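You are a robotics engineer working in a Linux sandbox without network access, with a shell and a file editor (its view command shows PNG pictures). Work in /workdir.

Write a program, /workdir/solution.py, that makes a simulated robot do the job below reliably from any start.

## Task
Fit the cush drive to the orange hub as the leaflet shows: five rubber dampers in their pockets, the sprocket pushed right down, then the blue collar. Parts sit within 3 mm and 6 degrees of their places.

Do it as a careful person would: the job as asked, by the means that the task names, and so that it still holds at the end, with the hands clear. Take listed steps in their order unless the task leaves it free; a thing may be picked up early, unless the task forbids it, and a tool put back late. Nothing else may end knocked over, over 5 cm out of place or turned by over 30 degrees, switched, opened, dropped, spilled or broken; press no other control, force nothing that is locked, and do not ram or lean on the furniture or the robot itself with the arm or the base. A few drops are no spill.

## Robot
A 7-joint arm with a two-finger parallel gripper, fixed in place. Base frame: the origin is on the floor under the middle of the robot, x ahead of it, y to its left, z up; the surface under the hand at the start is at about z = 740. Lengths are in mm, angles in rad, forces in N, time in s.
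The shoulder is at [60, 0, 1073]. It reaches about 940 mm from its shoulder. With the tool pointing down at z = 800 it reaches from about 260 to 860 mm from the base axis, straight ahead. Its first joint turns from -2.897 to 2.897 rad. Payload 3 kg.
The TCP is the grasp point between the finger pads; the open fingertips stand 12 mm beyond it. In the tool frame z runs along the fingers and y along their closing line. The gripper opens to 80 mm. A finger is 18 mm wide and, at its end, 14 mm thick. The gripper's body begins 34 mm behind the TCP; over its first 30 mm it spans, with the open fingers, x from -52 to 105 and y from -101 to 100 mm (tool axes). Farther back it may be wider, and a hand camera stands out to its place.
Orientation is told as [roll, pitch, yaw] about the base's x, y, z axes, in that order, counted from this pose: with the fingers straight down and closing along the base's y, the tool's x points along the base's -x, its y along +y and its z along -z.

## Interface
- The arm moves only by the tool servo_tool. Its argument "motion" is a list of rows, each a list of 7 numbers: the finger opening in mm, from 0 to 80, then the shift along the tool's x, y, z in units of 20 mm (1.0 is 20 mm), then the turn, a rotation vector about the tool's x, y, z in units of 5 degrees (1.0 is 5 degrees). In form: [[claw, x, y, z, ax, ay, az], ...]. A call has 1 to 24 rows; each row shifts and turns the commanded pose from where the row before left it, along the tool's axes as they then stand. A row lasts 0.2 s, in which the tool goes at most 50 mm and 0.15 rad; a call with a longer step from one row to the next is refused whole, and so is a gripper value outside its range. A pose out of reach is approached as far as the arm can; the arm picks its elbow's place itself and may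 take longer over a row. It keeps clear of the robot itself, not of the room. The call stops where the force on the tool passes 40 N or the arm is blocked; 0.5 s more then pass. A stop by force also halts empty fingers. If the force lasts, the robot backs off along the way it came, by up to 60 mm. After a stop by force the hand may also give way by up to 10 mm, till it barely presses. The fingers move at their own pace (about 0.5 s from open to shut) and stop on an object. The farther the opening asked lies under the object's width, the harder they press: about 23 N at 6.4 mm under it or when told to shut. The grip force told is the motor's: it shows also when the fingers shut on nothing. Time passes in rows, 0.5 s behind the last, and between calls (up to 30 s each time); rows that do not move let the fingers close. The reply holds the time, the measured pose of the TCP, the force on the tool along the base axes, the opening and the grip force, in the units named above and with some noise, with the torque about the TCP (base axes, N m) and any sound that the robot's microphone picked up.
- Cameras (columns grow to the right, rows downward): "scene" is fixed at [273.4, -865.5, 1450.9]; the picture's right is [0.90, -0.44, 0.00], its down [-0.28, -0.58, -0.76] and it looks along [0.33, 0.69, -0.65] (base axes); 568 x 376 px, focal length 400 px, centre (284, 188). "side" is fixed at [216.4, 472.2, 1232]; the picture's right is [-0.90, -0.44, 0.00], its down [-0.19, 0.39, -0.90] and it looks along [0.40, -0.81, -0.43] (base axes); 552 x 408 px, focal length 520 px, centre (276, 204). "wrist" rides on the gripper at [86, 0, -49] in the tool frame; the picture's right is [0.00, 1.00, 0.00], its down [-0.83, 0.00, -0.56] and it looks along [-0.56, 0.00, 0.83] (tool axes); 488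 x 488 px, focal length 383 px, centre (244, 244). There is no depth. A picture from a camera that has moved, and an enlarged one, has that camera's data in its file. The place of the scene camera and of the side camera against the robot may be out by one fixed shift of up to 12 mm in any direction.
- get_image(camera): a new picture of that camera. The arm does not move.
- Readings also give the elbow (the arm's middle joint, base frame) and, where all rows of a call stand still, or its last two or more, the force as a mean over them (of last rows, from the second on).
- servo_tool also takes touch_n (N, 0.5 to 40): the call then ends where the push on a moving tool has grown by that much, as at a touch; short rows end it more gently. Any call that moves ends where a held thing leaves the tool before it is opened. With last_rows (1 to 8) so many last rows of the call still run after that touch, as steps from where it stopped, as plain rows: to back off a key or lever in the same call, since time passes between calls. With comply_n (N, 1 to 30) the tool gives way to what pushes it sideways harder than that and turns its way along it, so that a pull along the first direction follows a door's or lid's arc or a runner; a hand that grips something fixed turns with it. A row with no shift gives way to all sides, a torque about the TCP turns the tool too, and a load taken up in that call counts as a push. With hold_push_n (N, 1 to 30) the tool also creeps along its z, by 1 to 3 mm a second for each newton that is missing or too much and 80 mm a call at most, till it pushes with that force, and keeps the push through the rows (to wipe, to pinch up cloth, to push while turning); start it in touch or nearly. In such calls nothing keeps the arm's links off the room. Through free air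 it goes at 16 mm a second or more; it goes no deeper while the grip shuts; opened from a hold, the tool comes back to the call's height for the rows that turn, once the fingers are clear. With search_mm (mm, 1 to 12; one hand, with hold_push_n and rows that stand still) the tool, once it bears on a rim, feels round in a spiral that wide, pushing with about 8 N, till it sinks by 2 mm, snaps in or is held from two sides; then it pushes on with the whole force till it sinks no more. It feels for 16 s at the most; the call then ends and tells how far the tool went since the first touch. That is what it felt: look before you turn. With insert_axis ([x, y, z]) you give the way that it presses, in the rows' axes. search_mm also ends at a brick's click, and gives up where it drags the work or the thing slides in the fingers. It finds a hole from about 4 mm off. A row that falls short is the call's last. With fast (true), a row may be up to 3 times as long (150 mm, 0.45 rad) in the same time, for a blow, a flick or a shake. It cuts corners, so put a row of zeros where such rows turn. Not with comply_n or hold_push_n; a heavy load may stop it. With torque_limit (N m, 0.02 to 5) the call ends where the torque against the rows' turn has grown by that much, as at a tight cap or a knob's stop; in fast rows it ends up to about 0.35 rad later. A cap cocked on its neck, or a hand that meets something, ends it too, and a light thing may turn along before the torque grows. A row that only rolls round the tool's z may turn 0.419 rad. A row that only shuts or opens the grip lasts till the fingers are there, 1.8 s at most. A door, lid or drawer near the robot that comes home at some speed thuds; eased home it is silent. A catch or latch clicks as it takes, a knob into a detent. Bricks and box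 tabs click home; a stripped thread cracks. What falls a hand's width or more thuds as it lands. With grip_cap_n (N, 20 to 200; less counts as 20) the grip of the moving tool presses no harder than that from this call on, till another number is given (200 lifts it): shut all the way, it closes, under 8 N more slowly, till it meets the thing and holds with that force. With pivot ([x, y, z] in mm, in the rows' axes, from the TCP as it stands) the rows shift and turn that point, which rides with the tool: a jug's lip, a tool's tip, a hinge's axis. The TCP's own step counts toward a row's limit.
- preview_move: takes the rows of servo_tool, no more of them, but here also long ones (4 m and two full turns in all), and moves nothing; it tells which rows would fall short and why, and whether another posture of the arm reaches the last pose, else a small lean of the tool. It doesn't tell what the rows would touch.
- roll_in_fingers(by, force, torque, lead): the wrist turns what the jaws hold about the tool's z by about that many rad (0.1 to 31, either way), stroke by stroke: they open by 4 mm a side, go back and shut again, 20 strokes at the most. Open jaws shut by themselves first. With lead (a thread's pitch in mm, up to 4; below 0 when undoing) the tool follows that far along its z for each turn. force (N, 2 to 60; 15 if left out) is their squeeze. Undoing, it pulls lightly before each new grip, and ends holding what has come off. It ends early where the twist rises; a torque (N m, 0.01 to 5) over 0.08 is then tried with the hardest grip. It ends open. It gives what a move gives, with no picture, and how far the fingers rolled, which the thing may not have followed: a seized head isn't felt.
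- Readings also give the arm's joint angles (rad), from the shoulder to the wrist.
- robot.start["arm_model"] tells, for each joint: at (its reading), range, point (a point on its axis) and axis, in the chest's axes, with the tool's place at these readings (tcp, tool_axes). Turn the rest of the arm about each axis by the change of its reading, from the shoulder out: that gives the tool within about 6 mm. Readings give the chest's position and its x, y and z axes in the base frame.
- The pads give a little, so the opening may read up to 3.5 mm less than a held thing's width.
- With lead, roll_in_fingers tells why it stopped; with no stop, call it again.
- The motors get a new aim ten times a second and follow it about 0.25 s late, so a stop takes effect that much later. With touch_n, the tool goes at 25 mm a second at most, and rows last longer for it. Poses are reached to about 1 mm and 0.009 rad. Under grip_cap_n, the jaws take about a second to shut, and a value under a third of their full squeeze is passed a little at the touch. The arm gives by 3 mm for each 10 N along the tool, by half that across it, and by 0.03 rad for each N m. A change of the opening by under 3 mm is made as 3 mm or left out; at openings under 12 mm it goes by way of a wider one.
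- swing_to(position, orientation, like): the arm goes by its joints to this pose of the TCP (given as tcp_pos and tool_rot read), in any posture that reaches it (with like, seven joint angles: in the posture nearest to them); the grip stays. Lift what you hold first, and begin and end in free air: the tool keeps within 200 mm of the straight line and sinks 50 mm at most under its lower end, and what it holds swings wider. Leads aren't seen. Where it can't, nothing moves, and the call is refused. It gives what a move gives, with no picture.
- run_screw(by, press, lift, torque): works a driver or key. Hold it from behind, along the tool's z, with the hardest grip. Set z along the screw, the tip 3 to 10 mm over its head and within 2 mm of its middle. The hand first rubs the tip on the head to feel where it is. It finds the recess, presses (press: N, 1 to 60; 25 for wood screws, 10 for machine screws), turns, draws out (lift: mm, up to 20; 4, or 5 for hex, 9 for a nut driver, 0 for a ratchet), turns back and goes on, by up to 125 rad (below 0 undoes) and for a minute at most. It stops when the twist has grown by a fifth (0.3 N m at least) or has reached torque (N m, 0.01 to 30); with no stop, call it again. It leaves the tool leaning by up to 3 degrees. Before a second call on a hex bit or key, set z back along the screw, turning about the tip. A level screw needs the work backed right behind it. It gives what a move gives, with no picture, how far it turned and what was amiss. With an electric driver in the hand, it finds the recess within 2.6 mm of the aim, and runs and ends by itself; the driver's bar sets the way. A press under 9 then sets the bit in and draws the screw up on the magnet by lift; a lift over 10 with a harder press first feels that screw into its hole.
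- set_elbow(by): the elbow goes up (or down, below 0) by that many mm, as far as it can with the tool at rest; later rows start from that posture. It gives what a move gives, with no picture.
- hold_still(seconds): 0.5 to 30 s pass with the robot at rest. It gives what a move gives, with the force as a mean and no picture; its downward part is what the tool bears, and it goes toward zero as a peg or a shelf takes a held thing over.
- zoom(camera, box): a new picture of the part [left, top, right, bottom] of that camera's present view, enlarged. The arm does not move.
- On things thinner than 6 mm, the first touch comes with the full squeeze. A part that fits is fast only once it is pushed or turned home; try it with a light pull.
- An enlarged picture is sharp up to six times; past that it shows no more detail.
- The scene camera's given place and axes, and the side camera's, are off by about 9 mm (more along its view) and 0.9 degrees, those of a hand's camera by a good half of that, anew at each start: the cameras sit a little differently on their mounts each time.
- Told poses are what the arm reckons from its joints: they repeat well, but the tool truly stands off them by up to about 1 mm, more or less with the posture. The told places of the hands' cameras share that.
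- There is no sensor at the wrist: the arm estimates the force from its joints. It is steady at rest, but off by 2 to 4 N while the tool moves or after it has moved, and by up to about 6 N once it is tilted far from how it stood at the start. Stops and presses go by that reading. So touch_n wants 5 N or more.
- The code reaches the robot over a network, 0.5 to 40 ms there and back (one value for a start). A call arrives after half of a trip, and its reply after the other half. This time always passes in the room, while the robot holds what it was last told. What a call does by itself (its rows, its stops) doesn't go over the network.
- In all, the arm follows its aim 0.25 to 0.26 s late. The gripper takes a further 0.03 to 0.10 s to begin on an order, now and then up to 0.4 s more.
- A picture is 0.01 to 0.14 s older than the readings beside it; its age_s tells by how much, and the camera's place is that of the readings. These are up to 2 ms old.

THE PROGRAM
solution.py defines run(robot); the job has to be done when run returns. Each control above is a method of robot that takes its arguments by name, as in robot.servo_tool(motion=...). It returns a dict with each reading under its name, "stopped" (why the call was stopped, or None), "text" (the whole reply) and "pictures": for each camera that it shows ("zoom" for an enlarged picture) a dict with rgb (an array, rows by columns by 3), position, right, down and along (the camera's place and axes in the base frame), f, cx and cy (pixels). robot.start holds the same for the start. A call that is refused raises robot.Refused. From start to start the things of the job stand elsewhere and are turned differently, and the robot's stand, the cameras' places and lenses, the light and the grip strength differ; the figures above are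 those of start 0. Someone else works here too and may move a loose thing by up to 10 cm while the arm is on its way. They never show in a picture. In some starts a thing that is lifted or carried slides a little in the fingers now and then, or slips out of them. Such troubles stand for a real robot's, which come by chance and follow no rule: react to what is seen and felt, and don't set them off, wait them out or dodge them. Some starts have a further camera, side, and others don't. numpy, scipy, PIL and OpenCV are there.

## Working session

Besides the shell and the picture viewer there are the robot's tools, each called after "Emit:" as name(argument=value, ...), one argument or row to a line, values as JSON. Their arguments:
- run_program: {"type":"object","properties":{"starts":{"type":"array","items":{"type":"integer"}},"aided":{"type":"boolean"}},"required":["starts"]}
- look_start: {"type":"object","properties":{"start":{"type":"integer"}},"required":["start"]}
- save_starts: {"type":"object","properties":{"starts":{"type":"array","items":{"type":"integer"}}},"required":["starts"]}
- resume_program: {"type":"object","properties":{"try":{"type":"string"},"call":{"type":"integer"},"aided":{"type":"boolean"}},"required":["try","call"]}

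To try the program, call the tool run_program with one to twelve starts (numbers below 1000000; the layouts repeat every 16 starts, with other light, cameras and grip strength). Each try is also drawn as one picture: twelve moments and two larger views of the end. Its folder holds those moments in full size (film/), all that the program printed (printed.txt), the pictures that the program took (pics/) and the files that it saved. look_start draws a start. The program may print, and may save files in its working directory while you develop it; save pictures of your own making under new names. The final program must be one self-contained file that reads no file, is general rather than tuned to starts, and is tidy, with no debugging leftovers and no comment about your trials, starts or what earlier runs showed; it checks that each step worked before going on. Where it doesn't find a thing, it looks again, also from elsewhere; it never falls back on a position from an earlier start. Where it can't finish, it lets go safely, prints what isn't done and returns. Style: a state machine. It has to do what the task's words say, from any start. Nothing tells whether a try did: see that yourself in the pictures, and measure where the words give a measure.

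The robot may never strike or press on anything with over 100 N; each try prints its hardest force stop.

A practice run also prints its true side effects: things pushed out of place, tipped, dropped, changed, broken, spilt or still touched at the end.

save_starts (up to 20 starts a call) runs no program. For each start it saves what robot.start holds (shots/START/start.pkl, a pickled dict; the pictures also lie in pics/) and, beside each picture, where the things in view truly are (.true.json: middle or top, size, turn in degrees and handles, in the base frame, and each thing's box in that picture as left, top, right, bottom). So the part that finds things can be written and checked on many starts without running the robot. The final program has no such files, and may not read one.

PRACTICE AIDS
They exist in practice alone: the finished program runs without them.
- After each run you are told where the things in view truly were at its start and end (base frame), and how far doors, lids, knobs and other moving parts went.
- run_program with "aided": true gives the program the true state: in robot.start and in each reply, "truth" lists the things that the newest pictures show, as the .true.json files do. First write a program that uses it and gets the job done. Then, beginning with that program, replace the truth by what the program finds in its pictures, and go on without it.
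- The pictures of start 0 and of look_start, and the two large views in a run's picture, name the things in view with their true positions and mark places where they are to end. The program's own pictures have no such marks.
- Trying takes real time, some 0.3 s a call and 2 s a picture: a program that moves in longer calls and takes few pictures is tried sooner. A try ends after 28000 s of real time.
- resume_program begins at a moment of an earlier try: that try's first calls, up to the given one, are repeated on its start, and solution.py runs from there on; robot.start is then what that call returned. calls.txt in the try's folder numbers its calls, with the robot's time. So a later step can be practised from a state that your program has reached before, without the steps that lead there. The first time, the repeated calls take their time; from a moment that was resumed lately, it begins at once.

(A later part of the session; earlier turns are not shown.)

View /workdir/my/m328.png

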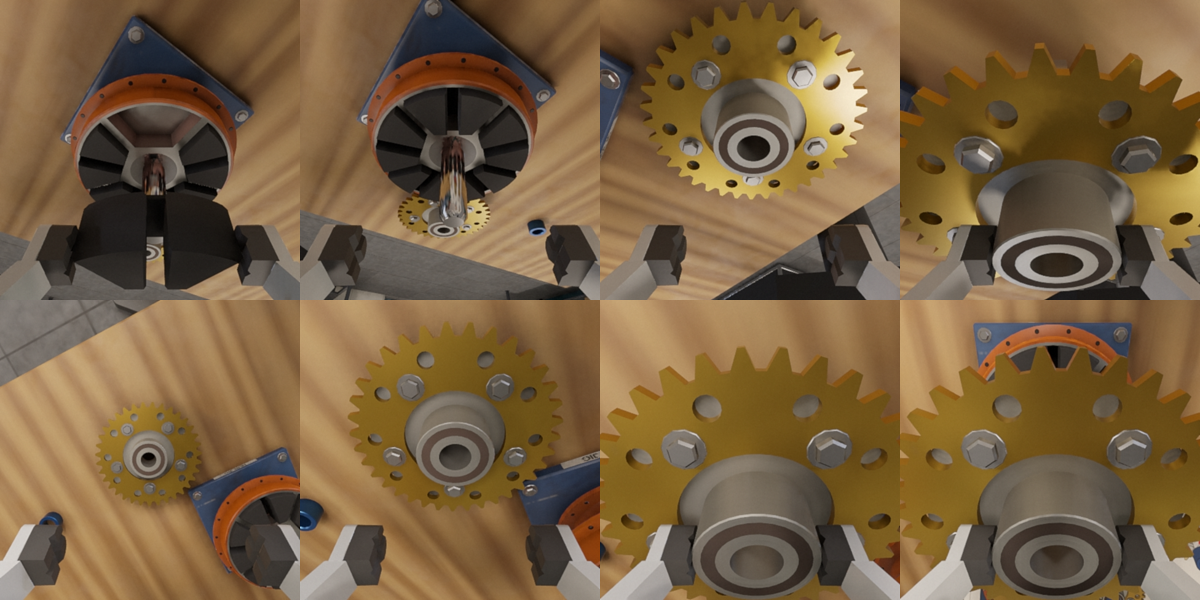

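```bash
cd /workdir && md5sum solution.py my/final_v3.py && wc -l solution.py && python3 -m py_compile solution.py && grep -n -i -E "open\(|pickle|np\.load|imwrite|\.save\(|truth|debug|TODO" solution.py | head -20; echo "grep done"
```

```text
25923003b3bce2a14e519177067d1913  solution.py
25923003b3bce2a14e519177067d1913  my/final_v3.py
1939 solution.py
grep done
```

Emit:
run_program(
  starts=[336,337,338,339,340,341,342,343,344,345,346,347],
)

```text
start 336: the program ran to its end; ended at 361 s after 265 calls; force stops 0; side effects: none; picture: runs/050_start336/film.png
truly, at the start (base frame, mm): rubber damper middle [515.0, -94.0, 754.0], turned -168.0 degrees; rubber damper middle [616.0, -54.0, 754.0], turned 144.0 degrees; rubber damper middle [562.0, 58.0, 754.0], turned 48.0 degrees; rubber damper middle [664.0, 41.0, 754.0], turned 25.0 degrees; rubber damper middle [733.0, -80.0, 754.0], turned 129.0 degrees; sprocket flange middle [567.0, -418.0, 768.0], turned -165.0 degrees; axle collar middle [577.0, -563.0, 749.0], turned -63.0 degrees
truly, at the end (base frame, mm): rubber damper middle [628.0, -223.0, 818.0], turned 35.0 degrees; rubber damper middle [576.0, -206.0, 818.0], turned 108.0 degrees; rubber damper middle [576.0, -294.0, 818.0], turned -107.0 degrees; rubber damper middle [628.0, -277.0, 818.0], turned -36.0 degrees; rubber damper middle [544.0, -250.0, 818.0], turned 180.0 degrees; sprocket flange middle [590.0, -250.0, 837.0], turned -162.0 degrees; axle collar middle [590.0, -250.0, 874.0], turned -33.0 degrees; leaflet middle [938.0, -316.0, 873.0], turned -92.0 degrees
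The cush drive is fitted.

start 337: the program ran to its end; ended at 436 s after 315 calls; force stops 0; side effects: none; picture: runs/050_start337/film.png
truly, at the start (base frame, mm): rubber damper middle [465.0, 305.0, 754.0], turned -150.0 degrees; rubber damper middle [658.0, 268.0, 754.0], turned 1.0 degrees; rubber damper middle [556.0, 402.0, 754.0], turned 123.0 degrees; rubber damper middle [797.0, 445.0, 754.0], turned 39.0 degrees; rubber damper middle [761.0, 226.0, 754.0], turned 59.0 degrees; sprocket flange middle [448.0, 59.0, 768.0], turned 137.0 degrees; axle collar middle [657.0, -238.0, 749.0], turned -155.0 degrees
truly, at the end (base frame, mm): rubber damper middle [628.0, 123.0, 818.0], turned -36.0 degrees; rubber damper middle [627.0, 177.0, 818.0], turned 37.0 degrees; rubber damper middle [576.0, 194.0, 818.0], turned 108.0 degrees; rubber damper middle [544.0, 150.0, 818.0], turned 179.0 degrees; rubber damper middle [575.0, 106.0, 818.0], turned -108.0 degrees; sprocket flange middle [590.0, 150.0, 837.0], turned 126.0 degrees; axle collar middle [591.0, 150.0, 874.0], turned -125.0 degrees; leaflet middle [922.0, 95.0, 873.0], turned -91.0 degrees
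The damper slipped out of the fingers.
The cush drive is fitted.

start 338: the program ran to its end; ended at 314 s after 239 calls; force stops 0; side effects: none; picture: runs/050_start338/film.png
truly, at the start (base frame, mm): rubber damper middle [364.0, 442.0, 754.0], turned -32.0 degrees; rubber damper middle [475.0, 518.0, 754.0], turned -117.0 degrees; rubber damper middle [246.0, 549.0, 754.0], turned 81.0 degrees; rubber damper middle [384.0, 642.0, 754.0], turned 59.0 degrees; rubber damper middle [491.0, 650.0, 754.0], turned -167.0 degrees; sprocket flange middle [648.0, 234.0, 768.0], turned 35.0 degrees; axle collar middle [816.0, 128.0, 749.0], turned 97.0 degrees
truly, at the end (base frame, mm): rubber damper middle [526.0, 385.0, 818.0], turned -135.0 degrees; rubber damper middle [566.0, 462.0, 818.0], turned 81.0 degrees; rubber damper middle [579.0, 376.0, 818.0], turned -63.0 degrees; rubber damper middle [604.0, 425.0, 818.0], turned 9.0 degrees; rubber damper middle [517.0, 438.0, 818.0], turned 153.0 degrees; sprocket flange middle [559.0, 418.0, 837.0], turned 27.0 degrees; axle collar middle [559.0, 418.0, 874.0], turned 143.0 degrees; leaflet middle [802.0, 654.0, 873.0], turned -59.0 degrees
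The cush drive is fitted.

start 339: the program ran to its end; ended at 347 s after 255 calls; force stops 0; side effects: none; picture: runs/050_start339/film.png
truly, at the start (base frame, mm): rubber damper middle [497.0, -75.0, 754.0], turned 108.0 degrees; rubber damper middle [717.0, -144.0, 754.0], turned -165.0 degrees; rubber damper middle [519.0, 44.0, 754.0], turned 125.0 degrees; rubber damper middle [618.0, 95.0, 754.0], turned 14.0 degrees; rubber damper middle [710.0, 5.0, 754.0], turned 167.0 degrees; sprocket flange middle [440.0, -264.0, 768.0], turned -119.0 degrees; axle collar middle [662.0, -335.0, 749.0], turned -118.0 degrees
truly, at the end (base frame, mm): rubber damper middle [544.0, -200.0, 818.0], turned 180.0 degrees; rubber damper middle [628.0, -173.0, 818.0], turned 35.0 degrees; rubber damper middle [576.0, -244.0, 818.0], turned -108.0 degrees; rubber damper middle [627.0, -227.0, 818.0], turned -36.0 degrees; rubber damper middle [576.0, -157.0, 818.0], turned 108.0 degrees; sprocket flange middle [590.0, -200.0, 837.0], turned -90.0 degrees; axle collar middle [590.0, -200.0, 874.0], turned -129.0 degrees; leaflet middle [926.0, -142.0, 873.0], turned -74.0 degrees
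The damper has shifted in the fingers.
The damper has shifted in the fingers.
The cush drive is fitted.

start 340: the program ran to its end; ended at 303 s after 235 calls; force stops 0; side effects: none; picture: runs/050_start340/film.png
truly, at the start (base frame, mm): rubber damper middle [461.0, -99.0, 754.0], turned 88.0 degrees; rubber damper middle [692.0, -189.0, 754.0], turned 179.0 degrees; rubber damper middle [441.0, 34.0, 754.0], turned -45.0 degrees; rubber damper middle [541.0, 16.0, 754.0], turned 1.0 degrees; rubber damper middle [639.0, 36.0, 754.0], turned 103.0 degrees; sprocket flange middle [592.0, -389.0, 768.0], turned 113.0 degrees; axle collar middle [545.0, -550.0, 749.0], turned 95.0 degrees
truly, at the end (base frame, mm): rubber damper middle [544.0, -200.0, 818.0], turned -180.0 degrees; rubber damper middle [627.0, -173.0, 818.0], turned 35.0 degrees; rubber damper middle [576.0, -244.0, 818.0], turned -108.0 degrees; rubber damper middle [627.0, -227.0, 818.0], turned -36.0 degrees; rubber damper middle [576.0, -156.0, 818.0], turned 108.0 degrees; sprocket flange middle [590.0, -201.0, 837.0], turned 126.0 degrees; axle collar middle [590.0, -201.0, 874.0], turned 125.0 degrees; leaflet middle [901.0, -176.0, 873.0], turned -94.0 degrees
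The cush drive is fitted.

start 341: the program ran to its end; ended at 327 s after 251 calls; force stops 0; side effects: none; picture: runs/050_start341/film.png
truly, at the start (base frame, mm): rubber damper middle [399.0, 239.0, 754.0], turned -148.0 degrees; rubber damper middle [408.0, 461.0, 754.0], turned -123.0 degrees; rubber damper middle [324.0, 434.0, 754.0], turned 48.0 degrees; rubber damper middle [279.0, 571.0, 754.0], turned -97.0 degrees; rubber damper middle [573.0, 532.0, 754.0], turned 68.0 degrees; sprocket flange middle [684.0, 307.0, 768.0], turned 59.0 degrees; axle collar middle [583.0, 137.0, 749.0], turned 123.0 degrees
truly, at the end (base frame, mm): rubber damper middle [530.0, 427.0, 818.0], turned 81.0 degrees; rubber damper middle [490.0, 349.0, 818.0], turned -136.0 degrees; rubber damper middle [569.0, 389.0, 818.0], turned 8.0 degrees; rubber damper middle [482.0, 403.0, 818.0], turned 153.0 degrees; rubber damper middle [544.0, 341.0, 818.0], turned -63.0 degrees; sprocket flange middle [523.0, 382.0, 837.0], turned 27.0 degrees; axle collar middle [524.0, 382.0, 874.0], turned 139.0 degrees; leaflet middle [757.0, 637.0, 873.0], turned -37.0 degrees
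The cush drive is fitted.

start 342: the program ran to its end; ended at 383 s after 287 calls; force stops 0; side effects: none; picture: runs/050_start342/film.png
truly, at the start (base frame, mm): rubber damper middle [446.0, -28.0, 754.0], turned 13.0 degrees; rubber damper middle [593.0, 53.0, 754.0], turned 104.0 degrees; rubber damper middle [413.0, 75.0, 754.0], turned 47.0 degrees; rubber damper middle [561.0, 223.0, 754.0], turned -174.0 degrees; rubber damper middle [732.0, 63.0, 754.0], turned 162.0 degrees; sprocket flange middle [682.0, -289.0, 768.0], turned 39.0 degrees; axle collar middle [528.0, -358.0, 749.0], turned -94.0 degrees
truly, at the end (base frame, mm): rubber damper middle [627.0, -73.0, 818.0], turned 36.0 degrees; rubber damper middle [575.0, -144.0, 818.0], turned -109.0 degrees; rubber damper middle [628.0, -127.0, 818.0], turned -36.0 degrees; rubber damper middle [544.0, -100.0, 818.0], turned -179.0 degrees; rubber damper middle [576.0, -57.0, 818.0], turned 108.0 degrees; sprocket flange middle [590.0, -100.0, 837.0], turned 54.0 degrees; axle collar middle [590.0, -100.0, 874.0], turned -60.0 degrees; leaflet middle [932.0, -75.0, 873.0], turned -93.0 degrees
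The collar slipped out of the fingers.
The collar slipped out of the fingers.
The collar has shifted in the fingers.
The cush drive is fitted.

start 343: the program ran to its end; ended at 383 s after 272 calls; force stops 0; side effects: none; picture: runs/050_start343/film.png
truly, at the start (base frame, mm): rubber damper middle [511.0, -42.0, 754.0], turned -93.0 degrees; rubber damper middle [624.0, -41.0, 754.0], turned 67.0 degrees; rubber damper middle [462.0, 65.0, 754.0], turned 60.0 degrees; rubber damper middle [554.0, 67.0, 754.0], turned 25.0 degrees; rubber damper middle [685.0, 91.0, 754.0], turned 169.0 degrees; sprocket flange middle [645.0, -362.0, 768.0], turned -15.0 degrees; axle collar middle [468.0, -455.0, 749.0], turned -142.0 degrees
truly, at the end (base frame, mm): rubber damper middle [628.0, -123.0, 818.0], turned 36.0 degrees; rubber damper middle [544.0, -150.0, 818.0], turned 180.0 degrees; rubber damper middle [576.0, -194.0, 818.0], turned -108.0 degrees; rubber damper middle [627.0, -177.0, 818.0], turned -36.0 degrees; rubber damper middle [576.0, -106.0, 818.0], turned 108.0 degrees; sprocket flange middle [590.0, -150.0, 837.0], turned -18.0 degrees; axle collar middle [590.0, -150.0, 874.0], turned -111.0 degrees; leaflet middle [911.0, -31.0, 873.0], turned -98.0 degrees
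The cush drive is fitted.

start 344: the program ran to its end; ended at 415 s after 296 calls; force stops 0; side effects: none; picture: runs/050_start344/film.png
truly, at the start (base frame, mm): rubber damper middle [560.0, 341.0, 754.0], turned -131.0 degrees; rubber damper middle [572.0, 445.0, 754.0], turned -167.0 degrees; rubber damper middle [384.0, 449.0, 754.0], turned -140.0 degrees; rubber damper middle [492.0, 674.0, 754.0], turned 47.0 degrees; rubber damper middle [592.0, 603.0, 754.0], turned -147.0 degrees; sprocket flange middle [622.0, 191.0, 768.0], turned 152.0 degrees; axle collar middle [784.0, 82.0, 749.0], turned 22.0 degrees
truly, at the end (base frame, mm): rubber damper middle [671.0, 427.0, 818.0], turned 81.0 degrees; rubber damper middle [710.0, 389.0, 818.0], turned 9.0 degrees; rubber damper middle [632.0, 350.0, 818.0], turned -135.0 degrees; rubber damper middle [686.0, 341.0, 818.0], turned -63.0 degrees; rubber damper middle [624.0, 403.0, 818.0], turned 153.0 degrees; sprocket flange middle [665.0, 382.0, 837.0], turned 171.0 degrees; axle collar middle [665.0, 382.0, 874.0], turned 37.0 degrees; leaflet middle [805.0, 648.0, 873.0], turned -35.0 degrees
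The cush drive is fitted.

start 345: the program ran to its end; ended at 516 s after 377 calls; force stops 0; side effects: none; picture: runs/050_start345/film.png
truly, at the start (base frame, mm): rubber damper middle [439.0, 295.0, 754.0], turned -101.0 degrees; rubber damper middle [649.0, 438.0, 754.0], turned -114.0 degrees; rubber damper middle [341.0, 393.0, 754.0], turned 80.0 degrees; rubber damper middle [457.0, 561.0, 754.0], turned 42.0 degrees; rubber damper middle [512.0, 458.0, 754.0], turned -168.0 degrees; sprocket flange middle [743.0, 159.0, 768.0], turned 99.0 degrees; axle collar middle [556.0, 175.0, 749.0], turned -4.0 degrees
truly, at the end (base frame, mm): rubber damper middle [601.0, 357.0, 818.0], turned 81.0 degrees; rubber damper middle [553.0, 332.0, 818.0], turned 153.0 degrees; rubber damper middle [615.0, 270.0, 818.0], turned -63.0 degrees; rubber damper middle [639.0, 318.0, 818.0], turned 9.0 degrees; rubber damper middle [561.0, 279.0, 818.0], turned -135.0 degrees; sprocket flange middle [594.0, 311.0, 837.0], turned 99.0 degrees; axle collar middle [594.0, 311.0, 874.0], turned 12.0 degrees; leaflet middle [886.0, 482.0, 873.0], turned -38.0 degrees
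The damper slipped out of the fingers.
The damper slipped out of the fingers.
The damper has shifted in the fingers.
The cush drive is fitted.

start 346: the program ran to its end; ended at 387 s after 280 calls; force stops 0; side effects: none; picture: runs/050_start346/film.png
truly, at the start (base frame, mm): rubber damper middle [127.0, 464.0, 754.0], turned 44.0 degrees; rubber damper middle [211.0, 706.0, 754.0], turned 158.0 degrees; rubber damper middle [109.0, 372.0, 754.0], turned 45.0 degrees; rubber damper middle [-11.0, 520.0, 754.0], turned 88.0 degrees; rubber damper middle [33.0, 680.0, 754.0], turned -91.0 degrees; sprocket flange middle [324.0, 394.0, 768.0], turned 17.0 degrees; axle collar middle [633.0, 652.0, 749.0], turned -98.0 degrees
truly, at the end (base frame, mm): rubber damper middle [250.0, 544.0, 818.0], turned -90.0 degrees; rubber damper middle [223.0, 627.0, 818.0], turned 126.0 degrees; rubber damper middle [294.0, 576.0, 818.0], turned -18.0 degrees; rubber damper middle [277.0, 627.0, 818.0], turned 54.0 degrees; rubber damper middle [206.0, 576.0, 818.0], turned -162.0 degrees; sprocket flange middle [250.0, 590.0, 837.0], turned 0.0 degrees; axle collar middle [250.0, 590.0, 874.0], turned -132.0 degrees; leaflet middle [211.0, 888.0, 873.0], turned 6.0 degrees
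The damper slipped out of the fingers.
The cush drive is fitted.

start 347: the program ran to its end; ended at 366 s after 272 calls; force stops 0; side effects: none; picture: runs/050_start347/film.png
truly, at the start (base frame, mm): rubber damper middle [547.0, 253.0, 754.0], turned -53.0 degrees; rubber damper middle [574.0, 461.0, 754.0], turned -153.0 degrees; rubber damper middle [447.0, 464.0, 754.0], turned -13.0 degrees; rubber damper middle [442.0, 623.0, 754.0], turned 32.0 degrees; rubber damper middle [654.0, 491.0, 754.0], turned -135.0 degrees; sprocket flange middle [785.0, 254.0, 768.0], turned -166.0 degrees; axle collar middle [927.0, 32.0, 749.0], turned 115.0 degrees
truly, at the end (base frame, mm): rubber damper middle [636.0, 392.0, 818.0], turned 82.0 degrees; rubber damper middle [588.0, 368.0, 818.0], turned 153.0 degrees; rubber damper middle [650.0, 305.0, 818.0], turned -63.0 degrees; rubber damper middle [674.0, 354.0, 818.0], turned 9.0 degrees; rubber damper middle [597.0, 313.0, 818.0], turned -135.0 degrees; sprocket flange middle [629.0, 347.0, 837.0], turned 171.0 degrees; axle collar middle [629.0, 347.0, 874.0], turned 100.0 degrees; leaflet middle [922.0, 500.0, 873.0], turned -61.0 degrees
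The cush drive is fitted.
```

View /workdir/runs/050_start342/film.png

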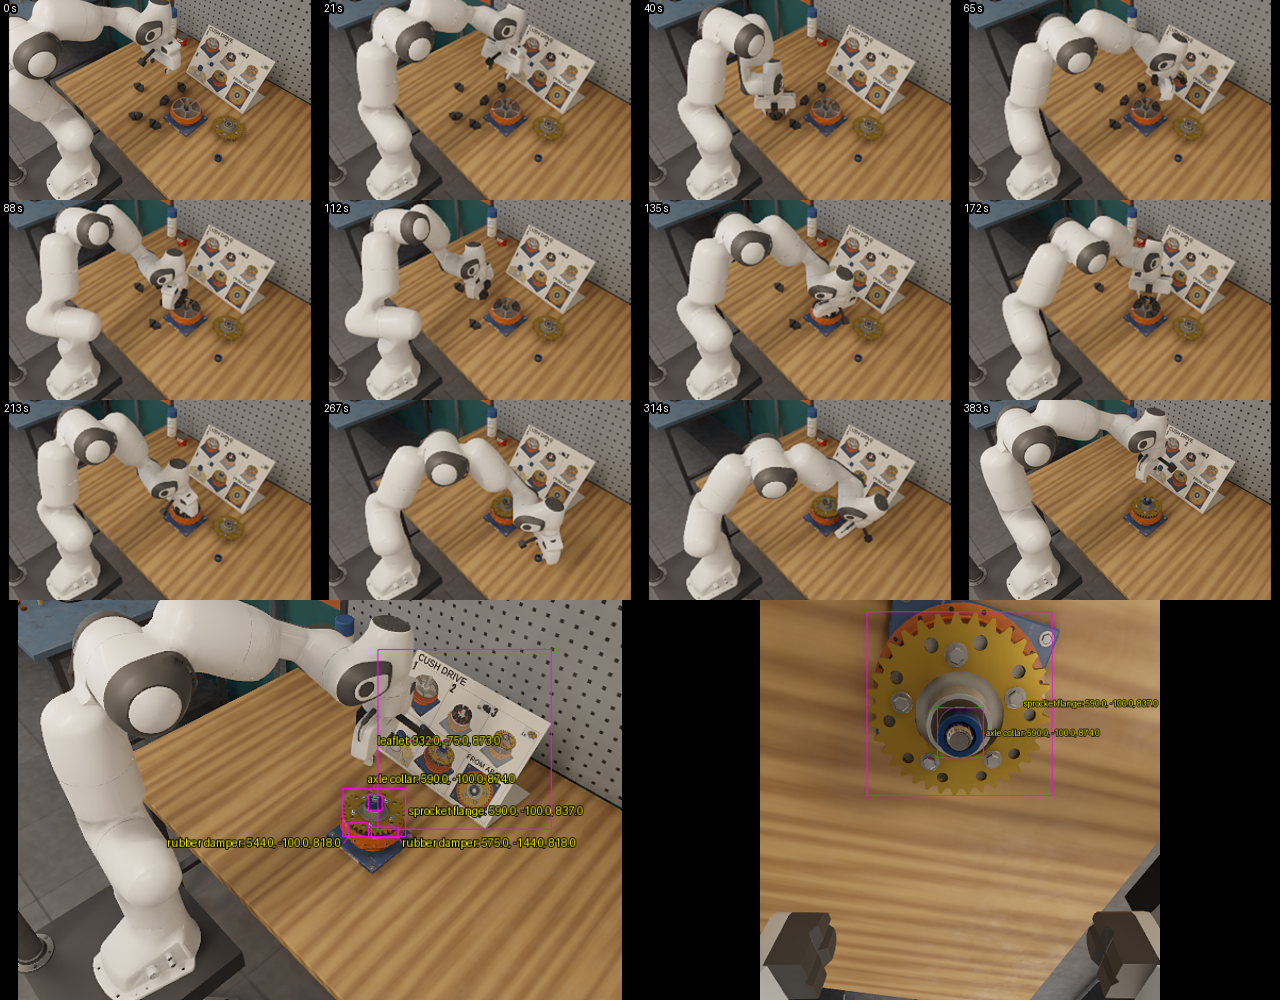

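View /workdir/runs/050_start345/film.png

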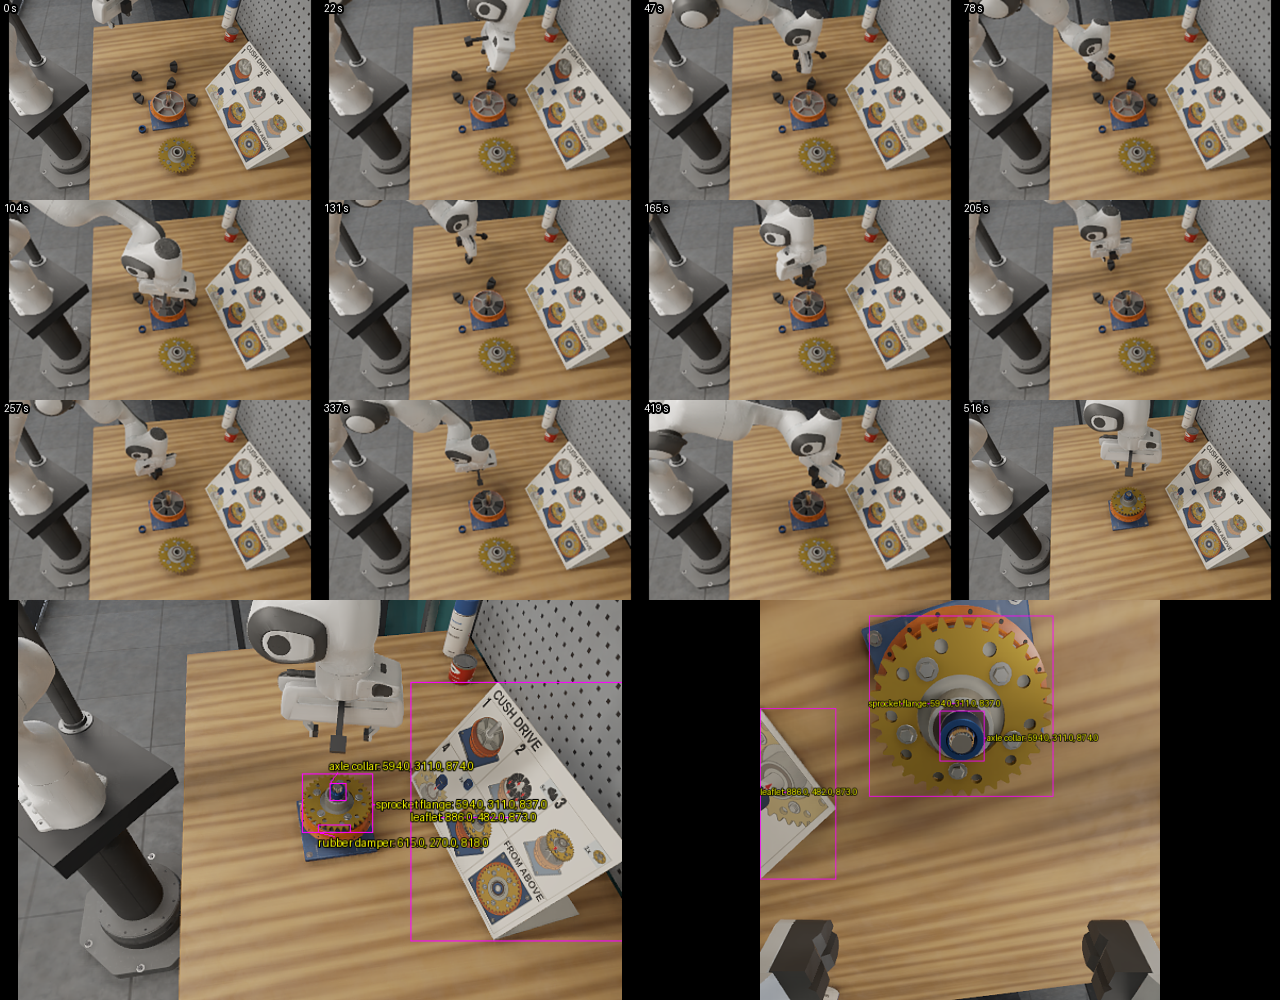

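```bash
cd /workdir && cat > /tmp/chk.py <<'E'
import numpy as np
R={
336:([(628,-223,35),(576,-206,108),(576,-294,-107),(628,-277,-36),(544,-250,180)],(590,-250,-162),(590,-250)),
337:([(628,123,-36),(627,177,37),(576,194,108),(544,150,179),(575,106,-108)],(590,150,126),(591,150)),
338:([(526,385,-135),(566,462,81),(579,376,-63),(604,425,9),(517,438,153)],(559,418,27),(559,418)),
339:([(544,-200,180),(628,-173,35),(576,-244,-108),(627,-227,-36),(576,-157,108)],(590,-200,-90),(590,-200)),
340:([(544,-200,-180),(627,-173,35),(576,-244,-108),(627,-227,-36),(576,-156,108)],(590,-201,126),(590,-201)),
341:([(530,427,81),(490,349,-136),(569,389,8),(482,403,153),(544,341,-63)],(523,382,27),(524,382)),
342:([(627,-73,36),(575,-144,-109),(628,-127,-36),(544,-100,-179),(576,-57,108)],(590,-100,54),(590,-100)),
343:([(628,-123,36),(544,-150,180),(576,-194,-108),(627,-177,-36),(576,-106,108)],(590,-150,-18),(590,-150)),
344:([(671,427,81),(710,389,9),(632,350,-135),(686,341,-63),(624,403,153)],(665,382,171),(665,382)),
345:([(601,357,81),(553,332,153),(615,270,-63),(639,318,9),(561,279,-135)],(594,311,99),(594,311)),
346:([(250,544,-90),(223,627,126),(294,576,-18),(277,627,54),(206,576,-162)],(250,590,0),(250,590)),
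347:([(636,392,82),(588,368,153),(650,305,-63),(674,354,9),(597,313,-135)],(629,347,171),(629,347))}
for s,(d,sp,c) in R.items():
    d=np.array(d,float); m=d[:,:2].mean(0)
    a0=np.degrees(np.angle(np.exp(5j*np.radians(d[:,2])).mean()))/5
    k=np.round((d[:,2]-a0)/72); a=a0+72*k
    p=m+46*np.c_[np.cos(np.radians(a)),np.sin(np.radians(a))]
    print(s,'pockets',len(set(k%5)),'damper mm %.1f deg %.1f'%(np.linalg.norm(p-d[:,:2],axis=1).max(),np.abs(a-d[:,2]).max()),
      'sprocket mm %.1f phase %.1f'%(np.linalg.norm(m-sp[:2]),(sp[2]-a0)%72),'collar mm %.1f'%np.linalg.norm(m-c))
E
python3 /tmp/chk.py; md5sum solution.py
```

```text
336 pockets 5 damper mm 0.4 deg 1.0 sprocket mm 0.4 phase 18.0 collar mm 0.4
337 pockets 5 damper mm 0.8 deg 1.0 sprocket mm 0.0 phase 18.0 collar mm 1.0
338 pockets 5 damper mm 0.8 deg 0.0 sprocket mm 1.0 phase 18.0 collar mm 1.0
339 pockets 5 damper mm 0.6 deg 0.8 sprocket mm 0.3 phase 18.2 collar mm 0.3
340 pockets 5 damper mm 0.5 deg 0.8 sprocket mm 1.0 phase 18.2 collar mm 1.0
341 pockets 5 damper mm 0.6 deg 0.6 sprocket mm 0.2 phase 18.4 collar mm 1.0
342 pockets 5 damper mm 0.8 deg 1.0 sprocket mm 0.2 phase 18.0 collar mm 0.2
343 pockets 5 damper mm 0.6 deg 0.0 sprocket mm 0.2 phase 18.0 collar mm 0.2
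344 pockets 5 damper mm 0.9 deg 0.0 sprocket mm 0.4 phase 18.0 collar mm 0.4
345 pockets 5 damper mm 0.5 deg 0.0 sprocket mm 0.3 phase 18.0 collar mm 0.3
346 pockets 5 damper mm 0.3 deg 0.0 sprocket mm 0.0 phase 18.0 collar mm 0.0
347 pockets 5 damper mm 0.9 deg 0.8 sprocket mm 0.6 phase 17.8 collar mm 0.6
25923003b3bce2a14e519177067d1913  solution.py
```

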